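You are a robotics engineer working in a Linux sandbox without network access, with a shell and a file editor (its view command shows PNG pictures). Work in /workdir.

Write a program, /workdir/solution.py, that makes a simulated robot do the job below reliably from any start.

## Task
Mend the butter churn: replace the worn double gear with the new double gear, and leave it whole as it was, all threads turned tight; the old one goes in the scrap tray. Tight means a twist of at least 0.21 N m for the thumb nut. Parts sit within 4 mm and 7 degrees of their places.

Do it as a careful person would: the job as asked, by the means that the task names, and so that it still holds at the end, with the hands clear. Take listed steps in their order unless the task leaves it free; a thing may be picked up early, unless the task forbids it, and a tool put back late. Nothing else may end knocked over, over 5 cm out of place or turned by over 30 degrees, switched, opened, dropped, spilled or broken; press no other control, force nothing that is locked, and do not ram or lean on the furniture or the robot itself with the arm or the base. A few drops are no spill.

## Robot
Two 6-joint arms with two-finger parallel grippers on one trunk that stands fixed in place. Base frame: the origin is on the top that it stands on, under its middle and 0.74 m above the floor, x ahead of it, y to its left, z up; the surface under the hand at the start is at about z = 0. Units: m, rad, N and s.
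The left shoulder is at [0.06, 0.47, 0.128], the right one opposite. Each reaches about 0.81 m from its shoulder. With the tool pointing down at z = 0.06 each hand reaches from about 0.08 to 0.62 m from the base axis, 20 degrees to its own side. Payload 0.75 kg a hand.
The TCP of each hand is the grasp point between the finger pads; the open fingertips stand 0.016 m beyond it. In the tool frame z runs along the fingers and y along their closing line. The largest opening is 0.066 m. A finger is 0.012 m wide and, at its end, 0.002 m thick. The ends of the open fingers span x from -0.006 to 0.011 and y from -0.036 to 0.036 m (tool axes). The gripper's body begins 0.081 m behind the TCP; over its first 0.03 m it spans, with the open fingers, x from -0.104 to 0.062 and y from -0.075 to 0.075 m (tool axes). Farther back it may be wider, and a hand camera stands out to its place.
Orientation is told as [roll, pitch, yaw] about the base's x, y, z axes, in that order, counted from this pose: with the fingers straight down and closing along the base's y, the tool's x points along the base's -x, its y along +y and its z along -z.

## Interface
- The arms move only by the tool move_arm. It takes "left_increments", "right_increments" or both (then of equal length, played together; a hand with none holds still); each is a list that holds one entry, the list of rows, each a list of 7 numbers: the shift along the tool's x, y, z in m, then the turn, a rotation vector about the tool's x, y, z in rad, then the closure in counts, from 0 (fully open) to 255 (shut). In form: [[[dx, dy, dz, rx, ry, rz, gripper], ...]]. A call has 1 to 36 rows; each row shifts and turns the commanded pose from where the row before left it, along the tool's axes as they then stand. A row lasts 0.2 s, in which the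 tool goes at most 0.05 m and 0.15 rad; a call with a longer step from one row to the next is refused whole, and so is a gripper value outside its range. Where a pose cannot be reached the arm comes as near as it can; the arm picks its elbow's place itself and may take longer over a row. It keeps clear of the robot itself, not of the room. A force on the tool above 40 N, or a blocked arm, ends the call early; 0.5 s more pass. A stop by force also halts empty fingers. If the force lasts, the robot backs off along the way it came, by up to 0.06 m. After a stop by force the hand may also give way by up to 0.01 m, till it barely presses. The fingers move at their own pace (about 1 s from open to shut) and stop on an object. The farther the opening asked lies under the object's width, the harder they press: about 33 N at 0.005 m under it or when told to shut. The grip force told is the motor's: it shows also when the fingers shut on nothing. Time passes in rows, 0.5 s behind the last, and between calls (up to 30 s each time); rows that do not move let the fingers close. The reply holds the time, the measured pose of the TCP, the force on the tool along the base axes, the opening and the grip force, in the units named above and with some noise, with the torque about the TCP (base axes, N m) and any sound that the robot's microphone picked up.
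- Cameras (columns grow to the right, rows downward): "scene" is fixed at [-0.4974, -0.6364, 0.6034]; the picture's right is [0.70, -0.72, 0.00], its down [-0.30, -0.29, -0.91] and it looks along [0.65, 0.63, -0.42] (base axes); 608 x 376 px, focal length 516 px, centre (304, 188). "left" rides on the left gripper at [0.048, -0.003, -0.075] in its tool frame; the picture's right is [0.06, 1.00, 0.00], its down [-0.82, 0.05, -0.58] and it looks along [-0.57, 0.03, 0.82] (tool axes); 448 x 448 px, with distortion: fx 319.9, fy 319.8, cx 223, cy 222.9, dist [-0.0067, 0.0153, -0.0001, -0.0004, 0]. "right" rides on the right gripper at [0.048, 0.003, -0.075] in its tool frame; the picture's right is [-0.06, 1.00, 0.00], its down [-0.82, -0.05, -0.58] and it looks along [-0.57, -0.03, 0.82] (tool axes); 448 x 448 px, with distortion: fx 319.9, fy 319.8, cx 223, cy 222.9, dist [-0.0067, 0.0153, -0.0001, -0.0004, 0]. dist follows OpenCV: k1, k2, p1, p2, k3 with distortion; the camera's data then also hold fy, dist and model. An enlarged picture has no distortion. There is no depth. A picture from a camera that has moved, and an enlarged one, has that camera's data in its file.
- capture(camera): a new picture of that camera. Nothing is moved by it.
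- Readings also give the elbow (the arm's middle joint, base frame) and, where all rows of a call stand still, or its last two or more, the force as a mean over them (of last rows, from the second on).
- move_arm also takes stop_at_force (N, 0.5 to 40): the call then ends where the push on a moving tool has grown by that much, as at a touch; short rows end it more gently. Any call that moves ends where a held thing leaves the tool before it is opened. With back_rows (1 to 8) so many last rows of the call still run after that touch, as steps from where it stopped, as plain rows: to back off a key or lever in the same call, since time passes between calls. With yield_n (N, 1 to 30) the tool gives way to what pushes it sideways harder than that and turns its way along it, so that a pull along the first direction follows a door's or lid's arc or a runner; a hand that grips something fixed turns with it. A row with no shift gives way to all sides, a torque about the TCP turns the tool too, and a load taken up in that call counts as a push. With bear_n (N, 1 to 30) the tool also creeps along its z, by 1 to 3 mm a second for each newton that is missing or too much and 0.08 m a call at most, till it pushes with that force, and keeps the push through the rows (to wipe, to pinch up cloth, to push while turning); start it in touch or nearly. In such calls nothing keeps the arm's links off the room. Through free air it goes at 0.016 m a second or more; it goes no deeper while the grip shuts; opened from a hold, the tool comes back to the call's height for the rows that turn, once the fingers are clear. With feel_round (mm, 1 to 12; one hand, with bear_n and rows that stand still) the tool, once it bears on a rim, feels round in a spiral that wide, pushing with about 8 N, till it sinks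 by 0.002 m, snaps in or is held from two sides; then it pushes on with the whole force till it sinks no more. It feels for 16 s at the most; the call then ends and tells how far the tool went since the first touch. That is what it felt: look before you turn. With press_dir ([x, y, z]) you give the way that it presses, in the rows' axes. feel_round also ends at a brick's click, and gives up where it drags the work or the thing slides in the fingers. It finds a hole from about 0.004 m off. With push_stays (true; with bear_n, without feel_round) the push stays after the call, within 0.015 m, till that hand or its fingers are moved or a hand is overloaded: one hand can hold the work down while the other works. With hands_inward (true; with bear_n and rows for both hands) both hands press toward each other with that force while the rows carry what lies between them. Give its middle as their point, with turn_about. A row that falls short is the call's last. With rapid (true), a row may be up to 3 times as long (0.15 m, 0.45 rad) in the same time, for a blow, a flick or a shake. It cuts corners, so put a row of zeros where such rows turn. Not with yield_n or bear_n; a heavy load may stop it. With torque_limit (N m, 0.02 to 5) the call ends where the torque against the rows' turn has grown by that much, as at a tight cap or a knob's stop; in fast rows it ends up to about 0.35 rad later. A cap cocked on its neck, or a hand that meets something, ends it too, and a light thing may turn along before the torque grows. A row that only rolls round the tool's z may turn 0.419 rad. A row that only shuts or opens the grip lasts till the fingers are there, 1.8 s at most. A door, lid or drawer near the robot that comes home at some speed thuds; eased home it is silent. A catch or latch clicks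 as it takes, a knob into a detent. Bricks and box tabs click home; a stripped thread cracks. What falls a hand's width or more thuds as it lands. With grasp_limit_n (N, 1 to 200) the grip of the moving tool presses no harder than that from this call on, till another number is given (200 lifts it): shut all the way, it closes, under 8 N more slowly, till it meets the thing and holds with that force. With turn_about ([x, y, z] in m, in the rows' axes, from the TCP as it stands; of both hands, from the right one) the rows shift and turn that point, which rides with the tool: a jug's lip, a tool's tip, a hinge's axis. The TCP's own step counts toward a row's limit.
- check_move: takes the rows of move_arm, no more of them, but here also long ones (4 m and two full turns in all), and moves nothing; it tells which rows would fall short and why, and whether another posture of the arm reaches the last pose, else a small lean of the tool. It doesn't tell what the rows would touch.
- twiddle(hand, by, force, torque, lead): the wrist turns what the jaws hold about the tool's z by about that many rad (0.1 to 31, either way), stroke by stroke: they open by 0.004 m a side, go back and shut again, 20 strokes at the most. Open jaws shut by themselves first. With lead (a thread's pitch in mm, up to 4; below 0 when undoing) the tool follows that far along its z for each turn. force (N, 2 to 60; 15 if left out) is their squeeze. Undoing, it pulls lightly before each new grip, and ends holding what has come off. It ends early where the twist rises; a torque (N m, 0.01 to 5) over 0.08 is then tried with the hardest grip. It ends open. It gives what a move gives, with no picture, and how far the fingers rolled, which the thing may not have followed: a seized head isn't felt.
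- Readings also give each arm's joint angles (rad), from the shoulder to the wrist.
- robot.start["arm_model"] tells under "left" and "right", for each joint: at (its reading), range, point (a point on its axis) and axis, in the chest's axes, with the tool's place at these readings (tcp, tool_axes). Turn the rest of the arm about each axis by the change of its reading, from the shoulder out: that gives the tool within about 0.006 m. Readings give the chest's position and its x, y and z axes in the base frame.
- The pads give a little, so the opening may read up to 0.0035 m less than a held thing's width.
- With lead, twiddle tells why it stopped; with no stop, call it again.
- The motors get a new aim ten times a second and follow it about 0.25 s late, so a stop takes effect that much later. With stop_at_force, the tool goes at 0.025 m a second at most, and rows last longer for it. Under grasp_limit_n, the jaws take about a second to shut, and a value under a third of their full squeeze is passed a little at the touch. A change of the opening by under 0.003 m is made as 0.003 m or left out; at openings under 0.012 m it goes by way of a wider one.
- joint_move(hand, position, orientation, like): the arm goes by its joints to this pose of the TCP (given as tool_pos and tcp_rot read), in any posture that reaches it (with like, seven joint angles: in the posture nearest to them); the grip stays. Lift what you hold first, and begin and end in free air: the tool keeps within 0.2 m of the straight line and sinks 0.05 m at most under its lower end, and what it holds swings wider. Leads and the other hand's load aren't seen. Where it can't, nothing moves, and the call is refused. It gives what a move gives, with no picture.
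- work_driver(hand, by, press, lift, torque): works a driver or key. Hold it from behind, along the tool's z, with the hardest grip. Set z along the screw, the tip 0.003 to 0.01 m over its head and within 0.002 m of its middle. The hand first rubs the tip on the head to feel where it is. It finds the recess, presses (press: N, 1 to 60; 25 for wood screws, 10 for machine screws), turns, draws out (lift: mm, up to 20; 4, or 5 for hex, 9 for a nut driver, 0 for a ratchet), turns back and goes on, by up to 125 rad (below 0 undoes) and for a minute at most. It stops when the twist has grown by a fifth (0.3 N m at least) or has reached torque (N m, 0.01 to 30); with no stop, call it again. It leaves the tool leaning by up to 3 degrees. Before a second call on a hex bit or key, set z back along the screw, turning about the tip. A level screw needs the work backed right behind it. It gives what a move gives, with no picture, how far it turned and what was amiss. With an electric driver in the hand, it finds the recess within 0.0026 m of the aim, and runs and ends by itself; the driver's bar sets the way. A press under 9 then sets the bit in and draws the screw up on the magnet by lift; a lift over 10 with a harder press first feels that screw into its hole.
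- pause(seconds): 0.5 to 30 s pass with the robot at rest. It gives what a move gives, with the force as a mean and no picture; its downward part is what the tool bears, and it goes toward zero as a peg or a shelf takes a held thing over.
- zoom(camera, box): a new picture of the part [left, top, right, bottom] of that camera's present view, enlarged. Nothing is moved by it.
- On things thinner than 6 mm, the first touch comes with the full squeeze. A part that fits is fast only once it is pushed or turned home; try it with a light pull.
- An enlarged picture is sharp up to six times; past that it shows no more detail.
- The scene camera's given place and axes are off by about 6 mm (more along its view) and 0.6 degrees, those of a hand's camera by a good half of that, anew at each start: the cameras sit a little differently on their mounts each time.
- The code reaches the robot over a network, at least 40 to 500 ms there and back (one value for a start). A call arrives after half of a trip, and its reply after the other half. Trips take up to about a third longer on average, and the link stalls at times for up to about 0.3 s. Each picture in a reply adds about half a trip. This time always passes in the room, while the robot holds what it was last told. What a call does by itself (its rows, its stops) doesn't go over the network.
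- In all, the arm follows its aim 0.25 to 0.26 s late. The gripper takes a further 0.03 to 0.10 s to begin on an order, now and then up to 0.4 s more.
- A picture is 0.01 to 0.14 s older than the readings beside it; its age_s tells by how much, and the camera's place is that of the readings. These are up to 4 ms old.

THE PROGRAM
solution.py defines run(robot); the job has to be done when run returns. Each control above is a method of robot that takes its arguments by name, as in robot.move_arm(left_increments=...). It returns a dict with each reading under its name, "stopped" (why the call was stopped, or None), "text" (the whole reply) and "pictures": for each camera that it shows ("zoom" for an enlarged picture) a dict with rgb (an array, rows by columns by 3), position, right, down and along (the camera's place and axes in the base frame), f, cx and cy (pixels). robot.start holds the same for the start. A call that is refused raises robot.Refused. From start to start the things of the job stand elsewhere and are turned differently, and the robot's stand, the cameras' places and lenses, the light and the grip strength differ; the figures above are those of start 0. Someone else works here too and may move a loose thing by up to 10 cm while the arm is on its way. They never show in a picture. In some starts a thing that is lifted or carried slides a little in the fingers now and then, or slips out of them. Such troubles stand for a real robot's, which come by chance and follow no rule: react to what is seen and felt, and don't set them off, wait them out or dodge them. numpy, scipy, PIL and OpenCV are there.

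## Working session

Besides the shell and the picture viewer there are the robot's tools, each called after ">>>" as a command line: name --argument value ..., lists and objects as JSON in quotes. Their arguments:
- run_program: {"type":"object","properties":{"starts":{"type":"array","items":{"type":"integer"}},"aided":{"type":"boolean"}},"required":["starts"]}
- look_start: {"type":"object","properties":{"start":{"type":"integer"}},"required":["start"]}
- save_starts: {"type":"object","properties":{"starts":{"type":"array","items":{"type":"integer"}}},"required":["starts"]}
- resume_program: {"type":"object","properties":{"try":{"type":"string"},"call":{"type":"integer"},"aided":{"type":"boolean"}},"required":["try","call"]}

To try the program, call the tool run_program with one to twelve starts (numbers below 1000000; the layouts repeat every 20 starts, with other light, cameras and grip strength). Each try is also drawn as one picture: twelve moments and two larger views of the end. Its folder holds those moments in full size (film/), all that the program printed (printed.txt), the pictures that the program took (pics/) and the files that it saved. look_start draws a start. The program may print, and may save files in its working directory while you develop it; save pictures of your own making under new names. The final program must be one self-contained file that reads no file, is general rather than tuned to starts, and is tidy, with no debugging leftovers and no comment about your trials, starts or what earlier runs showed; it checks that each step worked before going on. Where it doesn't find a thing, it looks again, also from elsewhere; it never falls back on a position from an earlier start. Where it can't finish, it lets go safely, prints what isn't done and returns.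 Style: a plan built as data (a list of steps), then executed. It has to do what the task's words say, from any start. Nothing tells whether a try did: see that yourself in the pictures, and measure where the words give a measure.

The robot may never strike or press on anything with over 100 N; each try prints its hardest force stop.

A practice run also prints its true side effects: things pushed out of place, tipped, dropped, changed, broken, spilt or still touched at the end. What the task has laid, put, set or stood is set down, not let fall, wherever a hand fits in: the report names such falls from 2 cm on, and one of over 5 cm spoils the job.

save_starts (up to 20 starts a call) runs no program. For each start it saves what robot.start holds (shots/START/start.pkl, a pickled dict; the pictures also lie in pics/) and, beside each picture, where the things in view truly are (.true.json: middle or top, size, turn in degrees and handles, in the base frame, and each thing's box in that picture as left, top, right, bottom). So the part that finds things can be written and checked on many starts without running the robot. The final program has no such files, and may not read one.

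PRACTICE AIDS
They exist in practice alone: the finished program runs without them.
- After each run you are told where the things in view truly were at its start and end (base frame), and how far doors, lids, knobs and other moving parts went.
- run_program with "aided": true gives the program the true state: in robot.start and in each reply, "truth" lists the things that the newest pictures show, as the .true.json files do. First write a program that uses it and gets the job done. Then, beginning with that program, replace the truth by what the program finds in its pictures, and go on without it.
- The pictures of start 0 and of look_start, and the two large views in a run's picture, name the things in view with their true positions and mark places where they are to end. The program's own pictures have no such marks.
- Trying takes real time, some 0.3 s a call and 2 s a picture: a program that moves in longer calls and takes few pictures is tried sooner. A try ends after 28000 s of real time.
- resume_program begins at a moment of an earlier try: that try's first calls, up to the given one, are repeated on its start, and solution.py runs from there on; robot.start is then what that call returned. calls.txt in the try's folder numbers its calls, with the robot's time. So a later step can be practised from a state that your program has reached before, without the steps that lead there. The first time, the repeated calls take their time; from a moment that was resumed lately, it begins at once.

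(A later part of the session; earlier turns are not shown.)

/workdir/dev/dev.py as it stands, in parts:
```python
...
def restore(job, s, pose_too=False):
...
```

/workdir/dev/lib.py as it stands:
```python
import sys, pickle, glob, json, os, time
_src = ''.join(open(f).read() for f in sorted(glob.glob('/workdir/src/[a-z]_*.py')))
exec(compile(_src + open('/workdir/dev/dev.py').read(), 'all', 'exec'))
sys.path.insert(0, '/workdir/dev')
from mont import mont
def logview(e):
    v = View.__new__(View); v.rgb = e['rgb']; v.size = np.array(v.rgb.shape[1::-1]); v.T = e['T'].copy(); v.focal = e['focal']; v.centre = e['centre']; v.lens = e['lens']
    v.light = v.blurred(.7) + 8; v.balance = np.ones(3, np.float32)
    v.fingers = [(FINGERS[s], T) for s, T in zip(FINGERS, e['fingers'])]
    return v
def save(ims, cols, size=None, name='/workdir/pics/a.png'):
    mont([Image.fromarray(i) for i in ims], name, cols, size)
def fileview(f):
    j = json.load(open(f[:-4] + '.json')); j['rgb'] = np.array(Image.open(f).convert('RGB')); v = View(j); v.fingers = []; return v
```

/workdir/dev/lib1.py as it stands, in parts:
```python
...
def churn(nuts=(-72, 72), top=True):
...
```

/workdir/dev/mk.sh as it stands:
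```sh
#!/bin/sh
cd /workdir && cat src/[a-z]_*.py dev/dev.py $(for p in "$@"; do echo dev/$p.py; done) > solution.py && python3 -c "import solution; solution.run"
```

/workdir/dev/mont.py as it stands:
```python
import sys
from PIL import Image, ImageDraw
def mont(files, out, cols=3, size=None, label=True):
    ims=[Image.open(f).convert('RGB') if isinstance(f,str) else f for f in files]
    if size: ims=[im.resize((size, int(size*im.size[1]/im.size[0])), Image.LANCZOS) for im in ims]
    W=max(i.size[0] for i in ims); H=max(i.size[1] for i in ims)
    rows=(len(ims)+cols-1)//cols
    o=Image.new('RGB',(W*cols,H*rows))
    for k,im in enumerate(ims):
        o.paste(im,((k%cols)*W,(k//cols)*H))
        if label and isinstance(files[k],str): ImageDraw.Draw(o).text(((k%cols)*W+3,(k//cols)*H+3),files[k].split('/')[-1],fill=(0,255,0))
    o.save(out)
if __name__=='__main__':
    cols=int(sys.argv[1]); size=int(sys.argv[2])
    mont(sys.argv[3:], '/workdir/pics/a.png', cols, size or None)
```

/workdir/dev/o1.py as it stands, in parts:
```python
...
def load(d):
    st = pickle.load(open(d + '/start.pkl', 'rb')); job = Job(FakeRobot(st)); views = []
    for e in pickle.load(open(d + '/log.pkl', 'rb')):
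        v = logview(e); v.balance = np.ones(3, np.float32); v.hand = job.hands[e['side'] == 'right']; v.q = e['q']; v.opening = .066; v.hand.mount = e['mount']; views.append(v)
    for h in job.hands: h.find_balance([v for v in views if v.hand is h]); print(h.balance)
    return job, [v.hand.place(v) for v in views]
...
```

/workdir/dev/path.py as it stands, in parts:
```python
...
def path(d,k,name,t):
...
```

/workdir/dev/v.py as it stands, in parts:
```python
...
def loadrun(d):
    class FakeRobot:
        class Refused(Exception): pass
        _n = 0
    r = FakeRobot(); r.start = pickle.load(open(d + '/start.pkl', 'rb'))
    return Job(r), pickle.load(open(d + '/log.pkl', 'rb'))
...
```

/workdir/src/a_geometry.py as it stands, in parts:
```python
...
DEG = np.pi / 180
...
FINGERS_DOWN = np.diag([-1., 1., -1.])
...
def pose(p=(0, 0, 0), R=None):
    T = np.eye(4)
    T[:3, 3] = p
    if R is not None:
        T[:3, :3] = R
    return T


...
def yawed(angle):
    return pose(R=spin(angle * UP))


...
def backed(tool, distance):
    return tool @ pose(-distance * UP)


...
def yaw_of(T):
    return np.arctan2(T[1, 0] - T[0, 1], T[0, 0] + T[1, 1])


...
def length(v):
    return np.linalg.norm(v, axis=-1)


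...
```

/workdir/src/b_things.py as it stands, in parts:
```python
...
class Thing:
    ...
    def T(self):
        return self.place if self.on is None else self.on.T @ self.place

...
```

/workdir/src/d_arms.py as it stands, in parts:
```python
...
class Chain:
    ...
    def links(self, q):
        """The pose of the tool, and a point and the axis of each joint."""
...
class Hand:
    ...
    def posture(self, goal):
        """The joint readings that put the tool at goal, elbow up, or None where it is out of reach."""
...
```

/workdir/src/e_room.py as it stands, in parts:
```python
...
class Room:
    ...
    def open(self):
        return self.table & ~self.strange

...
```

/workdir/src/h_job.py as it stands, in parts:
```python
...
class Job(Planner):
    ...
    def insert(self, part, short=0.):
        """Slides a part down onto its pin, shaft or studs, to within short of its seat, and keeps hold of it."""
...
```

```bash
cd /workdir && cat dev/dev.py dev/sim.py dev/drop.py dev/p0.py dev/p2.py dev/p5.py dev/gather.py dev/falls.py
```

```text
# ================================================================ DEV
import pickle, time, os, sys, traceback
from copy import copy
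from PIL import Image
np.set_printoptions(precision=2, suppress=True, linewidth=200)
LOG, MOVES, DEV = [], [], dict(step='', job=None)
def dump(): pickle.dump(LOG, open('log.pkl', 'wb')); pickle.dump(MOVES, open('moves.pkl', 'wb'))
def notes(r): return [l for l in r['text'].split('\n') if not l.startswith(('left_', 'right_', 'chest', 'clock', 'truth')) and 'joints allow' not in l]
def truth(r, name): return [x for x in r.get('truth', []) if x['name'] == name]
def mmdeg(d): return np.r_[d[:3] * 1e3, np.degrees(d[3:])]
def caller(k=2):
    f = sys._getframe(k); names = []
    while f and len(names) < 3 and f.f_code.co_name not in ('carry_out', 'run2'):
        if not f.f_code.co_name.startswith(('_', '<')) and f.f_code.co_name not in ('follow',): names.append(f.f_code.co_name)
        f = f.f_back
    return '<'.join(names)
_send = Hand.send
def _logged(self, rows, **how):
    e = dict(side=self.side, q0=self.q.copy(), aim=self.aim.copy(), sag=self.sag.copy(), rows=np.array(rows), how=how, bias=self.bias.copy(), who=caller(), step=DEV['step'])
    try: ok = _send(self, rows, **how)
    except Failed:
        print('    LOST #%d' % self.robot._n, self.T[:3, 3] * 1e3, self.opening, notes(self.reply)); raise
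    r = self.reply
    e.update(q=self.q.copy(), ok=ok, t=r['clock'], F=self.reading('contact_force'), M=self.reading('moment'), w=self.opening); MOVES.append(e)
    miss = mmdeg(gap(self.T, DEV.pop('goal'))) if 'goal' in DEV else ''
    n = ' | '.join(x[:110] for x in notes(r) if not x.startswith('stops so far')).replace('the force on the tool changed by as much as was asked; the commanded pose now lie', 'F')
    print('    %s #%d t%.0f %s p' % (self.side[0], self.robot._n, r['clock'], e['who']), self.T[:3, 3] * 1e3, 'r%.2f' % self.q[5], 'miss', miss, 'F', e['F'], 'Mz %.2f w%.1f' % (e['M'][2], self.opening * 1e3), n)
    return ok
Hand.send = _logged
_twist = Hand.twist
def _tw(self, *a):
    g = self.reading('grip_force'); ok = _twist(self, *a); print('    TWIST', a[0], ok, 'grip', g, notes(self.reply), 'yaws', [x['yaw'] for n in ('thumb nut', 'gear bridge') for x in truth(self.reply, n)]); return ok
Hand.twist = _tw
_follow = Hand.follow
def _f(self, path, *a, **k):
    DEV['goal'] = self.forward(path[-1]); return _follow(self, path, *a, **k)
Hand.follow = _f
def state(job):
    nm = lambda on: None if on is None else getattr(on, 'name', None) or on.side
    return dict(v=2, hands=[{k: copy(getattr(h, k)) for k in ('bias', 'mount', 'balance', 'aim', 'sag', 'closure', 'q', 'opening', 'hold')} for h in job.hands],
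                extra={n: (t.missing, (t.grip.T, t.grip.width, t.grip.proper) if isinstance(t, Part) else None) for n, t in job.things.items()},
                things={n: (nm(t.on), copy(t.place)) for n, t in job.things.items()}, room={k: getattr(job.room, k).copy() for k in ('bare', 'table', 'strange')}, busy=nm(job.busy), reserved={p.name: T.copy() for p, T in job.reserved.items()})
def restore(job, s, pose_too=False):
    if 'v' not in s:
        s['v'] = 1
        for k in ('bias', 'aim', 'sag', 'q'): s['hands'][0][k][5] *= -1
    if s['v'] == 1:
        s['v'] = 2; sh = pose([.6e-3, 0, 0])
        for d in s['hands']: d['mount'] = sh @ d['mount']; d['bias'][6] -= .6e-3
        for n, (on, place) in s['things'].items():
            if on in ('left', 'right'): s['things'][n] = (on, sh @ place)
    for n, (missing, g) in s.get('extra', {}).items():
        job.things[n].missing = missing
        if g: job.things[n].grip = Grip(*g)
    by = lambda n: None if n is None else job.things.get(n) or job.hands[n == 'right']
    for h, d in zip(job.hands, s['hands']):
        for k, v in d.items():
            if pose_too or k not in ('q', 'opening'): setattr(h, k, copy(v))
    for n, (on, place) in s['things'].items():
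        job.things[n].on, job.things[n].place = by(on), copy(place)
    for k, v in s.get('room', {}).items(): setattr(job.room, k, v.copy())
    job.busy = by(s['busy']); job.reserved = {by(n): T for n, T in s.get('reserved', {}).items()}
_call = Hand.call
def _c(self, control, **a):
    r = _call(self, control, **a)
    if control == 'capture': DEV['truth'] = r.get('truth', [])
    return r
Hand.call = _c
_look = Hand.look
def _l(self):
    v = _look(self); v.no = len(LOG); s = state(DEV['job']); s.pop('room')
    LOG.append(dict(tag=DEV['step'], who=caller(), side=self.side, rgb=v.rgb, T=v.T, focal=v.focal, centre=v.centre, lens=v.lens, fingers=[T for _, T in v.fingers], q=v.q, state=s, fits=[], call=self.robot._n, truth=DEV.get('truth')))
    return v
Hand.look = _l
_see = Scene.see
def _s(self, view, thing):
    before = thing.T.copy(); DEV['fits'] = []; ok = _see(self, view, thing)
    if DEV.get('quiet'): return ok
    print('  see[%d]' % view.no, thing.name, ok, ' '.join('%.2f/%d' % (m.score, m.count) for m in DEV['fits']), 'change', mmdeg(gap(thing.T, before, PLATE.middle if thing is self.churn else (0, 0, 0))),
          *(('place', mmdeg(gap(thing.place, getattr(thing, 'seat', np.eye(4))))) if thing.on is self.churn else ('tilt %.1f z %.1f' % (tilt_of(thing.T) / DEG, thing.T[2, 3] * 1e3),)))
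    LOG[view.no]['fits'].append((thing.name, thing.T.copy(), ok)); return ok
Scene.see = _s
_match, _search = match, search
def match(*a, **k):
    m = _match(*a, **k)
    if not DEV.get('in'): DEV.setdefault('fits', []).append(m)
    return m
def search(*a, **k):
    DEV['in'] = True; m = _search(*a, **k); DEV['in'] = False; DEV.setdefault('fits', []).append(m); return m
_rec = Scene.recognise
_recc = Scene.recognise_churn
Scene.recognise_churn = lambda self, view, spot, yaws: _r(self, view, self.churn, spot, yaws)
def _r(self, view, thing, spot, yaws=None):
    if thing is self.churn and yaws is None: return _rec(self, view, thing, spot)
    DEV['fits'] = []; res = _rec(self, view, thing, spot) if yaws is None else _recc(self, view, spot, yaws)
    f = res if yaws is not None else max(res or DEV['fits'], key=lambda m: m.evidence)
    if DEV.get('quiet'): return res
    print('  recognise[%d]' % view.no, thing.name, spot * 1e3, ' '.join('%.2f/%d' % (m.score, m.count) for m in DEV['fits']), f.T[:3, 3] * 1e3, 'yaw %.1f tilt %.1f' % (yaw_of(f.T) / DEG, tilt_of(f.T) / DEG), len(res) if yaws is None else '')
    LOG[view.no]['fits'].append((thing.name, f.T.copy(), f.score > KNOWN)); return res
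Scene.recognise = _r
def draw(view, items, others=(), scale=1):
    im = cv2.resize(view.rgb, None, fx=scale, fy=scale, interpolation=cv2.INTER_CUBIC)
    for k, it in enumerate(items):
        P, _ = view.edges([it], [x for j, x in enumerate(items) if j != k] + list(others), 3.0)
        for u, v in (view.project(P) + .5) * scale - .5:
            cv2.circle(im, (int(round(u * 16)), int(round(v * 16))), 8, [(0, 255, 0), (0, 255, 255), (255, 0, 255), (0, 0, 255), (255, 255, 0)][k % 5], -1, cv2.LINE_AA, 4)
    return im
_Job_init = Job.__init__
def _ji(self, robot):
    _Job_init(self, robot); DEV['job'] = self
    if RESUME:
        restore(self, pickle.load(open(RESUME, 'rb')))
Job.__init__ = _ji
_carry = carry_out
def carry_out(job, *step):
    DEV['step'] = ' '.join(step); t = time.time(); c = time.process_time(); n = job.hands[0].robot._n
    pickle.dump(state(job), open('state_%04d.pkl' % n, 'wb'))
    print('==', DEV['step'], 'from call', n)
    ok = _carry(job, *step); print('   done', ok, 'real %.0f cpu %.0f' % (time.time() - t, time.process_time() - c))
    if step[0] == 'look_round': print('bias', *[np.r_[np.degrees(h.bias[:6]), mmdeg(h.bias[6:])] for h in job.hands], *[(n, t.T[:3, 3] * 1e3, round(yaw_of(t.T) / DEG)) for n, t in job.things.items() if t.on is None and t.place is not None], sep='\n   ')
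    pickle.dump(state(job), open('state_%04d.pkl' % job.hands[0].robot._n, 'wb')); dump(); return ok
RESUME = None
_run = run
class Tee:
    def __init__(s, f): s.f = f
    def write(s, x): s.f.write(x); s.f.flush()
    def flush(s): pass
def run(robot):
    sys.stdout = Tee(open('out.txt', 'w'))
    if RESUME: robot.start = dict(robot.start, pictures=pickle.load(open(os.path.dirname(RESUME) + '/start.pkl', 'rb'))['pictures'])
    pickle.dump(dict(robot.start), open('start.pkl', 'wb'))
    try: _run(robot)
    except Exception: traceback.print_exc(file=sys.stdout); raise
    finally:
        dump(); sys.stdout = sys.__stdout__
        print(''.join(l for l in open('out.txt') if not l.startswith((' ', '==', 'bias')))[-900:])
"""offline dry run of the plan after look_round, with ideal arms and blind trust"""
exec(open('/workdir/dev/v.py').read().split("if __name__")[0])
VERB=os.environ.get('V')
def dry(d):
    job,L=loadrun(d); DEV['job']=job
    restore(job,pickle.load(open(sorted(glob.glob(d+'/state_*'))[1],'rb')),True)
    out=[]; worst=[1,'']; cnt=[0,0]
    def follow(self,path,step=.035,touching=False,**how):
        cnt[0]+=1
        if not touching and 'stop_at_force' not in how and step>.02:
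            env=job.envelope(self); c=min(env.of_arm(q) for q in path[:-3] or path)
            c0=min(env.of_arm(self.q),env.of_arm(path[-1]))
            if c<min(c0-.004,.012): out.append('[route %.0f<%.0f at %s]'%(c*1e3,c0*1e3,(self.forward(min(path,key=env.of_arm))[:3,3]*1e3).round()))
        self.q=path[-1].copy()
        if touching: self.q=self.solve(raised(self.T,.012 if how['stop_at_force']==4 else .006),self.q)
        self.aim=self.q.copy(); return not touching
    def send(self,rows,**how):
        cnt[0]+=1
        if any(r[5] for r in rows): self.q=self.aim.copy()
        self.opening=MAX_OPENING*(1-self.closure/255)
        if self.closure==255: self.opening=min((p for p in job.things.values() if isinstance(p,Part)),key=lambda p:length((p.T@p.grip.T)[:3,3]-self.T[:3,3])).grip.width
        return 'torque_limit' not in how
    Hand.follow,Hand.send=follow,send
    def look(self): cnt[1]+=1; return 1
    Hand.look=look
    Scene.see=lambda self,view,thing: True
    def tighten(self,*a):
        for n in job.things.values():
            if 'nut' in n.name and n.on is job.churn: n.place=n.seat.copy()
        return True
    Hand.twist=tighten
    def close_on(self,hand,part,h):
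        env=self.envelope(hand,[part,*(self.group(self.churn) if part.on is self.churn else ())])
        out.append('%s%.0f%s'%(hand.side[0].upper(),env.of_arm(hand.q)*1e3,'' if part.grip.proper else '*')); _close(self,hand,part,h)
    Job.lift=close_on
    def roll_range(self,hand):
        r=_rr(self,hand); out.append('roll %.1f'%(r[1]-r[0])); return r
    Job.roll_range=roll_range
    ims=[]; line=[]
    for step in PLAN[1:]:
        t=time.time(); out.clear()
        try: getattr(job,step[0])(*step[1:])
        except Failed as e: out.append('FAIL '+str(e)); line.append(' '.join([step[-1]]+out)); break
        line.append(' '.join([step[-1]]+out)+(' (%.0fs)'%(time.time()-t) if time.time()-t>4 else ''))
        if step[0]=='scrap': ims.append(mapim(job.room,job.items()))
    print(d,cnt,' | '.join(line),flush=True)
    return ims[0] if ims else mapim(job.room,job.items())
_close,_rr=Job.lift,Job.roll_range
if __name__=='__main__':
    from multiprocessing import Pool
    ims=Pool(2).map(dry,sys.argv[1:])
    save([i[40:460,100:720] for i in ims],4,465,'/workdir/pics/b.png')

# ---- drop tests: let parts fall in various ways, and recover them
def drop(self, name, how, seed, height=.1):
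    part = self.things[name]; rng = np.random.default_rng(seed)
    if DEV.get('dropped') != (name, how, seed):
        DEV['dropped'] = (name, how, seed)
        hand = self.take(part)
        if how == 'churn':
            T = hand.T.copy(); a = rng.uniform(0, 6.28); T[:3, 3] = apply(self.churn.T, [.05 * np.cos(a), .04 * np.sin(a), .27])
            q = hand.posture(T)
            if q is None:
                T[:3, :3] = spin(bearing(T[:3, 3] - hand.shoulder) * UP) @ FINGERS_DOWN; q = hand.posture(T)
            self.travel(hand, q)
        else:
            goal = self.free_place(hand, part, replace(part.grip_of(hand), proper=False))
            self.bring(hand, part, goal, height)
            env = self.envelope(hand)
            for k in range(200):
                T = raised(hand.T, rng.uniform(-.04, .03)) @ pose(R=spin([rng.uniform(-.2, .2), rng.choice([-1, 1]) * how * DEG, 0]))
                T = pose(T[:3, 3], spin(rng.uniform(-2, 2) * UP) @ T[:3, :3])
                q = hand.posture(T)
                if q is not None and env.of_arm(q) > .02: self.travel(hand, q); break
        hand.grip(hand.opening + (.004 if seed % 2 else .02)); hand.send([hand.still()] * 8)
        print('DROP', name, how, 'from', (part.middle * 1e3).round())
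        raise Failed('dropped')
    self.lay_aside(name)
Job.drop = drop
_find = Scene.find
def _fi(self, thing, views=()):
    n = len(LOG); _find(self, thing, views)
    print('FOUND', thing.name, 'after', len(LOG) - n, 'pictures at', (thing.middle * 1e3).round(), 'tilt %.0f' % (tilt_of(thing.T) / DEG), getattr(thing.on, 'name', None), 'view', len(LOG) - 1)
Scene.find = _fi
def carry_out(job, action, *names):
    if names and names[0] in DEV.get('gone', []): return True
    DEV['step'] = ' '.join(map(str, (action, *names))); t = time.time(); n = job.hands[0].robot._n
    pickle.dump(state(job), open('state_%04d.pkl' % n, 'wb')); print('==', DEV['step'], 'from call', n); ok = False
    for _ in range(ATTEMPTS):
        try:
            job.take_stock(); getattr(job, action)(*names); ok = True; break
        except Failed as trouble:
            print(DEV['step'] + ':', trouble)
            if 'not to be found' in str(trouble):
                for t_ in job.things.values():
                    if t_.missing: t_.missing = False; t_.put(pose([-.3, 0, -.7]), None); DEV.setdefault('gone', []).append(t_.name)
                ok = True; break
    print('   done', ok, 'real %.0f' % (time.time() - t)); pickle.dump(state(job), open('state_%04d.pkl' % job.hands[0].robot._n, 'wb')); dump(); return ok

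RESUME='/workdir/runs/021_start43/state_0221.pkl'
PLAN=PLAN[PLAN.index(('lay_aside','crank gear')):]
PLAN = [('look_round',), ('lay_aside', 'cap'), ('lay_aside', 'crank'), ('lay_aside', 'collar'), ('unscrew', 'first nut'),
        ('drop', 'first nut', 75, 1), ('drop', 'first nut', 0, 3, .2), ('drop', 'first nut', 'churn', 6), ('drop', 'first nut', 5, 5, .2), ('drop', 'first nut', 'churn', 9),
        ('drop', 'new gear', 80, 3), ('drop', 'crank', 70, 4), ('drop', 'cap', 80, 5), ('drop', 'collar', 'churn', 7), ('rest',)]
def _run(robot):
    job = Job(robot)
    for step in PLAN:
        carry_out(job, *step)

# ---- gather pictures of parts that have fallen early in their carry
TRUE = {'cap': 'crank cap', 'crank': 'churn crank', 'collar': 'crank collar', 'first nut': 'thumb nut', 'second nut': 'thumb nut', 'bridge': 'gear bridge', 'crank gear': 'crank gear', 'worn gear': 'worn double gear', 'new gear': 'new double gear'}
class Dropped(Exception): pass
_follow2 = Hand.follow
def _f2(self, path, *a, **k):
    arm = DEV.get('arm')
    if arm and self.hold and not k:
        origin, dist = arm; qs = [self.q]
        for q in path: qs += list(np.linspace(qs[-1], q, 5)[1:])
        n = next((i for i, q in enumerate(qs) if length(self.forward(q)[:3, 3] - origin) > dist), None)
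        if n is not None:
            DEV['arm'] = None
            _follow2(self, (path[:(n - 1) // 4] + [qs[n]]) if n else [self.q]); self.grip(self.opening + .004); self.send([self.still()] * 8); raise Dropped
    return _follow2(self, path, *a, **k)
Hand.follow = _f2
_lift = Job.lift
def _li(self, hand, part, height):
    if DEV.get('want') is part: DEV['want'] = None; DEV['arm'] = (hand.T[:3, 3].copy(), DEV['rng'].uniform(.035, .10))
    _lift(self, hand, part, height)
Job.lift = _li
def true_of(job, part):
    ts = [x for x in DEV['truth'] if x['name'] == TRUE[part.name]]
    if 'nut' in part.name:
        o = job.things['second nut' if part.name == 'first nut' else 'first nut']
        ts = [x for x in ts if length(np.array(x['centre']) - o.middle) > .02]
    return ts[0] if ts else None
def fall(job, action, name):
    part = job.things[name]; DEV['want'] = part; DEV['step'] = 'carry ' + name
    try: getattr(job, action)(name); print('no drop', name); return
    except Dropped: pass
    except Failed as e:
        print('FAILED', name, e)
        if 'slipped' not in str(e): raise
    DEV['arm'] = None; hand = part.on; at = apply(inv(job.churn.T), part.middle) * 1e3
    job.write_off_drops(); DEV['step'] = 'fallen ' + name; n0 = len(LOG)
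    pickle.dump(state(job), open('state_%04d.pkl' % hand.robot._n, 'wb')); call = hand.robot._n
    seen = []
    top = apply(job.churn.T, .12 * UP)
    for h, d, turn, lean in [(hand, .25, 0, 0), (hand, .3, 100, .08), (hand, .3, -100, .08), (job.other(hand), .3, 0, .1)]:
        if job.look_at(h, top, d, turn * DEG, lean): seen.append(true_of(job, part))
    if not any(seen):
        for v in job.survey(job.hands[::-1]):
            seen.append(true_of(job, part))
            if seen[-1]: break
    t = next(filter(None, seen), None)
    if t is None or t['centre'][2] < -.1: print('DROP', name, 'at', at.round(), 'GONE', t); part.put(pose([-.3, 0, -.7]), None); part.missing = False; return
    c = np.array(t['centre']); part.put(pose(c) @ yawed(t['yaw'] * DEG) @ pose(-part.shape.middle), None); part.missing = False
    for turn in (0, 80, -80):
        for h in job.nearest(c):
            if job.look_at(h, c, .11 + .7 * length(np.ptp(part.shape.corners[:, :2], axis=0)), turn * DEG, past=job.items(but=[part])): break
    print('DROP', name, 'at', at.round(), 'lies', (apply(inv(job.churn.T), c) * 1e3).round(), 'world', c, 'tilt', t['tilt'], 'views %d:%d' % (n0, len(LOG)), 'state', call)
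    if job.over_seat(part, part.T) and t['tilt'] < 10:
        print('   back in its seat'); part.put(job.churn.T @ job.seat_of(part), job.churn); return 'again'
def _run(robot):
    job = Job(robot); DEV['rng'] = np.random.default_rng(int(abs(robot.start['right_tool_pos'][0]) * 1e4))
    carry_out(job, 'look_round'); carry_out(job, 'reserve_room', 'bridge')
    for step in PLAN[2:10]:
        try:
            if fall(job, *step): carry_out(job, *step)
        except Failed: break
        finally: dump()
exec(open('/workdir/dev/v.py').read().split("if __name__")[0])
import re, glob
TRUE = {'cap': 'crank cap', 'crank': 'churn crank', 'collar': 'crank collar', 'first nut': 'thumb nut', 'second nut': 'thumb nut', 'bridge': 'gear bridge', 'crank gear': 'crank gear', 'worn gear': 'worn double gear', 'new gear': 'new double gear'}
def falls(pat='033*'):
    for d in sorted(glob.glob('/workdir/runs/' + pat)):
        job = None
        for l in open(d + '/out.txt'):
            m = re.match(r'DROP (.*) at \[(.*?)\] lies \[(.*?)\] world \[(.*?)\] tilt (\d+) views (\d+):(\d+) state (\d+)', l)
            if m:
                if job is None: job, L = loadrun(d)
                a, b = int(m[6]), int(m[7]); restore(job, pickle.load(open(d + '/state_%04d.pkl' % int(m[8]), 'rb')), True)
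                yield dict(run=d.split('start')[-1], job=job, L=L, name=m[1], a=a, b=b, tilt=int(m[5]), lies=np.array(m[3].split(), float) * MM, at=np.array(m[2].split(), float) * MM, state=int(m[8]), dir=d)
```

```bash
cd /workdir && cat dev/v.py && ls runs | tr '\n' ' '
```

```text
"""usage: v.py rundir cols size idx... : montage of logged views with fits drawn (idx may be a:b)"""
exec(open('/workdir/dev/lib.py').read())
def loadrun(d):
    class FakeRobot:
        class Refused(Exception): pass
        _n = 0
    r = FakeRobot(); r.start = pickle.load(open(d + '/start.pkl', 'rb'))
    return Job(r), pickle.load(open(d + '/log.pkl', 'rb'))
def getview(job, L, k):
    e = L[k]; restore(job, e['state'], True); v = logview(e); v.hand = job.hands[e['side'] == 'right']; v.q = v.hand.q; v.opening = v.hand.opening; v.balance = v.hand.balance; v.no = 0
    if not LOG: LOG.append(dict(fits=[]))
    return v
def mapim(room, items=()):
    im = np.zeros(room.bare.shape + (3,), np.uint8); im[room.table] = 70; im[room.bare] = 200; im[room.strange] = (im[room.strange] * .4 + [150, 0, 0]).astype(np.uint8)
    im = cv2.resize(im, None, fx=5, fy=5, interpolation=cv2.INTER_NEAREST)
    for shape, T in list(items) + room.body:
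        for p in apply(T, shape.dots): cv2.circle(im, tuple(int(x) for x in ((p - room.CORNER) / CELL * 5 + 2)[[1, 0]]), 1, (0, 0, 255), -1)
    return im[::-1, ::-1].copy()
if __name__ == '__main__':
    job, L = loadrun(sys.argv[1]); ims = []
    idx = [k for a in sys.argv[4:] for k in (range(*map(int, a.split(':'))) if ':' in a else [int(a)]) if k < len(L)]
    for k in idx:
        v = getview(job, L, k); items = []
        for name, T, ok in L[k]['fits']:
            t = job.things[name]; t.put(T, t.on)
        seen = {m.name: m for name, T, ok in L[k]['fits'] for m in job.group(job.things[name])}
        sc = 2 if int(sys.argv[3]) > 448 else 1
        im = draw(v, [m.item for m in seen.values()] + (job.room.body if os.environ.get('BODY') else []), v.fingers, sc) if not os.environ.get('RAW') else v.rgb.copy()
        cv2.putText(im, '%d %s' % (k, L[k]['tag']), (4, 20 * sc), 0, .6 * sc, (255, 255, 0), 2); ims.append(im)
    save(ims, int(sys.argv[2]), int(sys.argv[3]))
002_start1 003_start17 004_start17 005_start8 006_start16 007_start17 008_start16 008_start4 009_start17 010_start10 010_start13 010_start19 010_start2 011_start2 012_start2 013_start2 014_start2 014_start22 015_start2 015_start6 016_start2 016_start6 017_start24 017_start8 018_start1 018_start12 018_start21 018_start5 019_start5 019_start8 020_start40 020_start41 020_start42 020_start43 020_start44 020_start46 020_start47 020_start49 020_start50 020_start51 021_start41 021_start43 022_start43 023_start43 024_start60 024_start65 024_start68 024_start71 025_start71 025_start72 025_start73 025_start85 026_start88 026_start94 027_start88 028_start88 029_start90 029_start92 030_start90 031_start90 032_start93 032_start96 033_start102 033_start103 033_start106 033_start97 033_start98 033_start99 034_start107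 034_start108 035_start108 036_start108 # Notes (dev)
```

```bash
cd /workdir && cat dev/lib.py && sh dev/mk.sh p0 && time OMP_NUM_THREADS=1 python3 dev/sim.py runs/020_start40 runs/020_start44 runs/024_start60 runs/024_start65 runs/025_start71 runs/025_start85 runs/032_start93 runs/032_start96 2>&1 | cut -c1-600
```

```text
import sys, pickle, glob, json, os, time
_src = ''.join(open(f).read() for f in sorted(glob.glob('/workdir/src/[a-z]_*.py')))
exec(compile(_src + open('/workdir/dev/dev.py').read(), 'all', 'exec'))
sys.path.insert(0, '/workdir/dev')
from mont import mont
def logview(e):
    v = View.__new__(View); v.rgb = e['rgb']; v.size = np.array(v.rgb.shape[1::-1]); v.T = e['T'].copy(); v.focal = e['focal']; v.centre = e['centre']; v.lens = e['lens']
    v.light = v.blurred(.7) + 8; v.balance = np.ones(3, np.float32)
    v.fingers = [(FINGERS[s], T) for s, T in zip(FINGERS, e['fingers'])]
    return v
def save(ims, cols, size=None, name='/workdir/pics/a.png'):
    mont([Image.fromarray(i) for i in ims], name, cols, size)
def fileview(f):
    j = json.load(open(f[:-4] + '.json')); j['rgb'] = np.array(Image.open(f).convert('RGB')); v = View(j); v.fingers = []; return v
runs/020_start44 [265, 77] bridge | cap R25 | crank R25 | collar R25 | first nut roll 5.7 R25 | second nut roll 5.7 R25 | bridge R25 | crank gear R25 | worn gear R25 L12 | new gear R25 | crank gear R16 | bridge R22 | second nut R14 roll 5.7 | first nut R18 roll 5.7 | collar R18 | crank R18 | cap R18 | rest
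runs/020_start40 [261, 77] bridge | cap R25 | crank R25 | collar R25 | first nut roll 5.7 R25 | second nut roll 5.7 R25 | bridge R25 | crank gear R25 | worn gear R25 L18 | new gear R25 | crank gear R24 | bridge R15 | second nut R21 roll 5.7 | first nut R17 roll 5.7 | collar R20 | crank R16 | cap R15 | rest
runs/024_start60 [261, 77] bridge | cap R25 | crank R25 | collar R25 | first nut roll 5.7 R25 | second nut roll 5.7 R25 | bridge R25 | crank gear R25 | worn gear R25 L17 | new gear R25 | crank gear R25 | bridge R18 | second nut R18 roll 5.7 | first nut R20 roll 5.7 | collar R17 | crank R18 | cap R18 | rest
runs/025_start71 [256, 74] bridge | cap R25 | crank R25 | collar R25 | first nut roll 5.7 L25 | second nut roll 5.7 R25 | bridge R25 | crank gear R25 | worn gear L25 | new gear L14 | crank gear R24 | bridge R25 | second nut R15 roll 5.7 | first nut L25 roll 5.7 | collar R25 | crank R18 | cap R25 | rest
runs/025_start85 [308, 89] bridge | cap R25 | crank R25 | collar R25 (7s) | first nut roll 5.7 R25 (12s) | second nut roll 5.7 R25 (9s) | bridge R25 | crank gear R25 (5s) | worn gear L9 L6 R25 L10 (4s) | new gear R11 | crank gear [route 6<17 at [239.  -4. 245.]] R15 | bridge R18 | second nut R7 roll 5.7 | first nut L25 R22 roll 5.7 (6s) | collar L25 R21 (6s) | crank R18 | cap R22 | rest
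runs/032_start93 [262, 77] bridge | cap R25 | crank R25 | collar R25 | first nut roll 5.7 R25 | second nut roll 5.7 R25 | bridge R25 | crank gear R25 | worn gear R25 L25 | new gear R11 | crank gear R16 | bridge R21 | second nut R16 roll 5.7 (4s) | first nut R21 roll 5.7 | collar R18 | crank R24 | cap R19 | rest
runs/032_start96 [69, 19] bridge | cap R25 | crank R25 | collar R25 | first nut roll 5.7 R25 | second nut FAIL the second nut is out of reach
runs/024_start65 [352, 101] bridge | cap R25 | crank R25 (12s) | collar R25 (14s) | first nut roll 5.7 R25 (20s) | second nut roll 5.7 R25 (20s) | bridge R25 (6s) | crank gear L5 R25 (27s) | worn gear L17 L12 L25 R25 L25 (6s) | new gear L25 R25 (4s) | crank gear R25 | bridge R24 | second nut L25 R14 roll 5.7 (6s) | first nut L25 R14 roll 5.7 (7s) | collar R11 | crank R11 | cap L25 R22 | rest
real	2m35.496s
user	5m2.474s
sys	0m0.660s
```

```bash
cd /workdir && cat > dev/t18.py <<'EOF'
exec(open('/workdir/dev/v.py').read().split("if __name__")[0])
d='runs/032_start96'
job,L=loadrun(d); print(sorted(glob.glob(d+'/state_*'))[:3])
restore(job,pickle.load(open(sorted(glob.glob(d+'/state_*'))[1],'rb')),True)
print(job.churn.T[:3,3], yaw_of(job.churn.T)/DEG)
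nut=job.things['second nut']; print(nut.T[:3,3], [length(nut.T[:2,3]-h.shoulder[:2]) for h in job.hands])
for h in job.hands:
    print(h.side, np.degrees(h.bias[:6]))
    for g in nut.grips[:4]:
        tool=nut.T@g.T
        print(h.posture(tool), h.posture(backed(tool,.03)))
EOF
python3 dev/t18.py; cat dev/layouts.pkl >/dev/null; python3 -c "
import pickle; L=pickle.load(open('/workdir/dev/layouts.pkl','rb')); print(type(L), str(L[16])[:800])"
```

```text
['runs/032_start96/state_0001.pkl', 'runs/032_start96/state_0047.pkl', 'runs/032_start96/state_0063.pkl']
[ 0.06 -0.24  0.  ] -73.20793256790627
[ 0.08 -0.31  0.18] [np.float64(0.7798344880346484), np.float64(0.16207093615114834)]
left [ 0.09 -0.66 -0.13  2.25 -1.57  1.22]
None None
None None
None None
None None
right [-0.99 -0.01 -0.33  1.49  2.13  1.09]
None None
None None
None None
None None
<class 'dict'> [{'name': 'churn frame', 'centre': [0.064, -0.24, 0.096], 'size': [0.194, 0.136, 0.191], 'yaw': -73.0, 'tilt': 0, 'foot_top_z': [0.0, 0.191]}, {'name': 'churn jar', 'centre': [0.064, -0.24, 0.078], 'size': [0.1, 0.1, 0.111], 'yaw': -73.0, 'tilt': 0, 'foot_top_z': [0.022, 0.133]}, {'name': 'churn paddle', 'centre': [0.064, -0.24, 0.094], 'size': [0.069, 0.069, 0.135], 'yaw': -73.0, 'tilt': 0, 'foot_top_z': [0.027, 0.162]}, {'name': 'gear plate', 'centre': [0.064, -0.24, 0.148], 'size': [0.17, 0.112, 0.028], 'yaw': -73.0, 'tilt': 0, 'foot_top_z': [0.134, 0.162]}, {'name': 'new double gear', 'centre': [0.221, 0.149, 0.011], 'size': [0.043, 0.043, 0.022], 'yaw': 24.0, 'tilt': 0, 'foot_top_z': [0.0, 0.022]}, {'name': 'crank gear', 'centre': [0.064, -0.24, 0.183], 'size': [0.047, 0.047, 0.057], 
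```

```bash
cd /workdir && cat > dev/t19.py <<'EOF'
import pickle, numpy as np
L=pickle.load(open('/workdir/dev/layouts.pkl','rb'))
for k in sorted(L):
    d={}
    for x in L[k]: d.setdefault(x['name'],[]).append(x)
    c=d['churn frame'][0]; y=np.radians(c['yaw'])
    def dist(p): return '%.3f/%.3f'%(np.hypot(p[0]-.06,p[1]-.47),np.hypot(p[0]-.06,p[1]+.47))
    cc=np.array(c['centre'][:2]); u=np.array([np.cos(y),np.sin(y)])
    print(k,'churn',cc,c['yaw'],'nuts',dist(cc-.072*u),dist(cc+.072*u),'mid',dist(cc),*[(n,d[n][0]['centre'][:2],dist(d[n][0]['centre'])) for n in ('new double gear','scrap tray') if n in d])
EOF
python3 dev/t19.py
```

```text
0 churn [ 0.046 -0.198] -58.0 nuts 0.609/0.337 0.729/0.212 mid 0.668/0.272 ('new double gear', [0.123, -0.028], '0.502/0.446')
1 churn [ 0.18  -0.143] -122.0 nuts 0.574/0.419 0.679/0.278 mid 0.625/0.348 ('new double gear', [0.153, 0.102], '0.380/0.580')
2 churn [ 0.204 -0.103] -101.0 nuts 0.527/0.465 0.657/0.324 mid 0.591/0.394 ('new double gear', [0.271, 0.092], '0.433/0.600')
3 churn [ 0.128 -0.23 ] -29.0 nuts 0.665/0.275 0.746/0.243 mid 0.703/0.249 ('new double gear', [0.296, 0.005], '0.521/0.530')
4 churn [ 0.027 -0.202] -74.0 nuts 0.605/0.341 0.741/0.199 mid 0.673/0.270 ('new double gear', [0.166, 0.026], '0.456/0.507')
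5 churn [ 0.053 -0.173] -82.0 nuts 0.572/0.369 0.714/0.226 mid 0.643/0.297 ('new double gear', [0.15, 0.097], '0.384/0.574')
6 churn [ 0.199 -0.152] -80.0 nuts 0.565/0.409 0.709/0.290 mid 0.637/0.347 ('new double gear', [0.218, 0.282], '0.246/0.768')
7 churn [ 0.155 -0.159] -128.0 nuts 0.589/0.393 0.688/0.259 mid 0.636/0.325 ('new double gear', [0.292, 0.142], '0.402/0.654')
8 churn [ 0.182 -0.007] -48.0 nuts 0.430/0.522 0.557/0.443 mid 0.492/0.479 ('new double gear', [0.36, 0.127], '0.456/0.668') ('scrap tray', [0.056, 0.25], '0.220/0.720')
9 churn [ 0.134 -0.216] -139.0 nuts 0.652/0.327 0.733/0.208 mid 0.690/0.265 ('new double gear', [0.242, 0.062], '0.447/0.562')
10 churn [ 0.143 -0.241] -132.0 nuts 0.670/0.311 0.765/0.179 mid 0.716/0.244 ('new double gear', [0.213, -0.001], '0.495/0.493')
11 churn [ 0.154 -0.033] -89.0 nuts 0.441/0.517 0.583/0.377 mid 0.512/0.447 ('new double gear', [0.173, 0.126], '0.362/0.607')
12 churn [ 0.132 -0.213] -21.0 nuts 0.657/0.283 0.722/0.270 mid 0.687/0.267 ('new double gear', [0.114, 0.107], '0.367/0.580')
13 churn [ 0.156 -0.223] -70.0 nuts 0.629/0.323 0.770/0.216 mid 0.700/0.265 ('new double gear', [0.091, -0.029], '0.500/0.442')
14 churn [ 0.091 -0.206] -35.0 nuts 0.635/0.307 0.723/0.240 mid 0.677/0.266 ('new double gear', [0.111, 0.035], '0.438/0.508')
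15 churn [ 0.144 -0.185] -46.0 nuts 0.604/0.339 0.719/0.269 mid 0.660/0.297 ('new double gear', [0.125, 0.109], '0.367/0.583')
16 churn [ 0.064 -0.24 ] -73.0 nuts 0.641/0.299 0.779/0.163 mid 0.710/0.230 ('new double gear', [0.221, 0.149], '0.359/0.640')
17 churn [ 0.112 -0.23 ] -71.0 nuts 0.633/0.309 0.772/0.188 mid 0.702/0.246 ('new double gear', [0.142, 0.153], '0.327/0.628')
18 churn [ 0.081 -0.226] -71.0 nuts 0.628/0.312 0.765/0.181 mid 0.696/0.245 ('new double gear', [0.041, 0.159], '0.312/0.629')
19 churn [ 0.092 -0.194] -115.0 nuts 0.602/0.347 0.729/0.211 mid 0.665/0.278 ('new double gear', [0.224, 0.085], '0.418/0.579')
```

```bash
cd /workdir && cat >> dev/t18.py <<'EOF'
LEAN_BACK=-2
h=job.hands[1]
print(h.chain.low,h.chain.high)
for r in (.14,.15,.163,.18,.2,.25):
  for z in (.016,.1,.2,.23,.3,.36):
    q=h.posture(pose(h.shoulder*[1,1,0])@yawed(80*DEG)@pose([r,0,z],FINGERS_DOWN))
    if q is not None:
        T,P,A=h.chain.links(q); print(r,z,q,'elbow back %.3f z %.3f'%(-(P[2]-h.shoulder)@[np.cos(80*DEG),np.sin(80*DEG),0],P[2][2]))
    else: print(r,z,None)
EOF
python3 dev/t18.py | tail -37; ls shots | tr '\n' ' '; python3 -c "
import pickle; L=pickle.load(open('/workdir/dev/layouts.pkl','rb'))
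for k in (10,16,17,18): print(k,[(x['name'],x['centre'],x['size']) for x in L[k] if 'gear' not in x['name'] and 'churn' not in x['name'] and 'crank' not in x['name'] and 'nut' not in x['name']])"
```

```text
[-3.05 -1.82  0.03 -3.05 -1.83 -3.05] [3.05 1.22 3.11 3.05 2.2  3.05]
0.14 0.016 [ 1.42 -0.44  2.79 -0.03  0.76 -0.02] elbow back 0.075 z 0.424
0.14 0.1 [ 1.42 -0.68  2.59 -0.03  1.2  -0.02] elbow back 0.143 z 0.398
0.14 0.2 [ 1.42 -0.74  2.29 -0.03  1.57 -0.02] elbow back 0.160 z 0.389
0.14 0.23 [ 1.42 -0.74  2.18 -0.03  1.66 -0.02] elbow back 0.157 z 0.390
0.14 0.3 [ 1.42 -0.68  1.91 -0.03  1.88 -0.02] elbow back 0.142 z 0.399
0.14 0.36 [ 1.42 -0.6   1.65 -0.03  2.06 -0.02] elbow back 0.120 z 0.410
0.15 0.016 [ 1.42 -0.4   2.76 -0.03  0.75 -0.02] elbow back 0.062 z 0.427
0.15 0.1 [ 1.42 -0.64  2.57 -0.03  1.18 -0.02] elbow back 0.131 z 0.404
0.15 0.2 [ 1.42 -0.71  2.27 -0.03  1.55 -0.02] elbow back 0.150 z 0.395
0.15 0.23 [ 1.42 -0.7   2.16 -0.03  1.65 -0.02] elbow back 0.148 z 0.396
0.15 0.3 [ 1.42 -0.65  1.9  -0.03  1.86 -0.02] elbow back 0.134 z 0.403
0.15 0.36 [ 1.42 -0.57  1.63 -0.03  2.04 -0.02] elbow back 0.111 z 0.413
0.163 0.016 [ 1.42 -0.35  2.72 -0.03  0.74 -0.02] elbow back 0.046 z 0.430
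0.163 0.1 [ 1.42 -0.58  2.54 -0.03  1.15 -0.02] elbow back 0.115 z 0.411
0.163 0.2 [ 1.42 -0.66  2.24 -0.03  1.53 -0.02] elbow back 0.137 z 0.402
0.163 0.23 [ 1.42 -0.65  2.14 -0.03  1.63 -0.02] elbow back 0.136 z 0.402
0.163 0.3 [ 1.42 -0.61  1.88 -0.03  1.84 -0.02] elbow back 0.123 z 0.408
0.163 0.36 [ 1.42 -0.53  1.61 -0.03  2.03 -0.02] elbow back 0.101 z 0.417
0.18 0.016 [ 1.42 -0.28  2.67 -0.03  0.73 -0.02] elbow back 0.027 z 0.433
0.18 0.1 [ 1.42 -0.51  2.5  -0.03  1.13 -0.02] elbow back 0.095 z 0.419
0.18 0.2 [ 1.42 -0.6   2.21 -0.03  1.5  -0.02] elbow back 0.120 z 0.410
0.18 0.23 [ 1.42 -0.6   2.11 -0.03  1.6  -0.02] elbow back 0.119 z 0.410
0.18 0.3 [ 1.42 -0.55  1.84 -0.03  1.82 -0.02] elbow back 0.107 z 0.414
0.18 0.36 [ 1.42 -0.48  1.58 -0.03  2.01 -0.02] elbow back 0.086 z 0.422
0.2 0.016 [ 1.42 -0.21  2.61 -0.03  0.72 -0.02] elbow back 0.006 z 0.434
0.2 0.1 [ 1.42 -0.43  2.44 -0.03  1.1  -0.02] elbow back 0.072 z 0.425
0.2 0.2 [ 1.42 -0.53  2.16 -0.03  1.47 -0.02] elbow back 0.099 z 0.417
0.2 0.23 [ 1.42 -0.53  2.06 -0.03  1.58 -0.02] elbow back 0.100 z 0.417
0.2 0.3 [ 1.42 -0.49  1.8  -0.03  1.8  -0.02] elbow back 0.089 z 0.421
0.2 0.36 [ 1.42 -0.42  1.54 -0.03  1.99 -0.02] elbow back 0.068 z 0.426
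0.25 0.016 [ 1.42 -0.06  2.44 -0.03  0.73 -0.02] elbow back -0.041 z 0.431
0.25 0.1 [ 1.42 -0.26  2.29 -0.03  1.07 -0.02] elbow back 0.018 z 0.433
0.25 0.2 [ 1.42 -0.35  2.03 -0.03  1.43 -0.02] elbow back 0.048 z 0.430
0.25 0.23 [ 1.42 -0.36  1.94 -0.03  1.53 -0.02] elbow back 0.050 z 0.430
0.25 0.3 [ 1.42 -0.33  1.68 -0.03  1.76 -0.02] elbow back 0.042 z 0.431
0.25 0.36 [ 1.42 -0.27  1.41 -0.03  1.97 -0.02] elbow back 0.022 z 0.433
0 1 10 11 12 13 14 15 16 17 18 19 2 3 4 5 6 7 8 9 10 [('window gable', [0.32, 0.575, 0.073], [0.158, 0.007, 0.125]), ('door gable', [0.38, 0.575, 0.073], [0.158, 0.007, 0.125]), ('leaflet', [0.398, -0.276, 0.133], [0.42, 0.193, 0.265]), ('gingerbread wall', [0.44, 0.575, 0.045], [0.12, 0.007, 0.07])]
16 [('window gable', [0.32, 0.575, 0.073], [0.158, 0.007, 0.125]), ('door gable', [0.38, 0.575, 0.073], [0.158, 0.007, 0.125])]
17 [('window gable', [0.32, 0.575, 0.073], [0.158, 0.007, 0.125]), ('door gable', [0.38, 0.575, 0.073], [0.158, 0.007, 0.125]), ('leaflet', [0.436, -0.205, 0.133], [0.42, 0.193, 0.265])]
18 [('window gable', [0.32, 0.575, 0.073], [0.158, 0.007, 0.125]), ('door gable', [0.38, 0.575, 0.073], [0.158, 0.007, 0.125]), ('leaflet', [0.393, -0.214, 0.133], [0.42, 0.193, 0.265]), ('gingerbread wall', [0.44, 0.575, 0.045], [0.12, 0.007, 0.07])]
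```

```bash
cd /workdir && python3 -c "
import sys; sys.path.insert(0,'dev')
from mont import mont
from PIL import Image
import glob
mont([Image.open(glob.glob('shots/%d/pics/*scene.png'%k)[0]) for k in (10,16,17,18)],'pics/a.png',2,None)"
```

```text
(no output)
```

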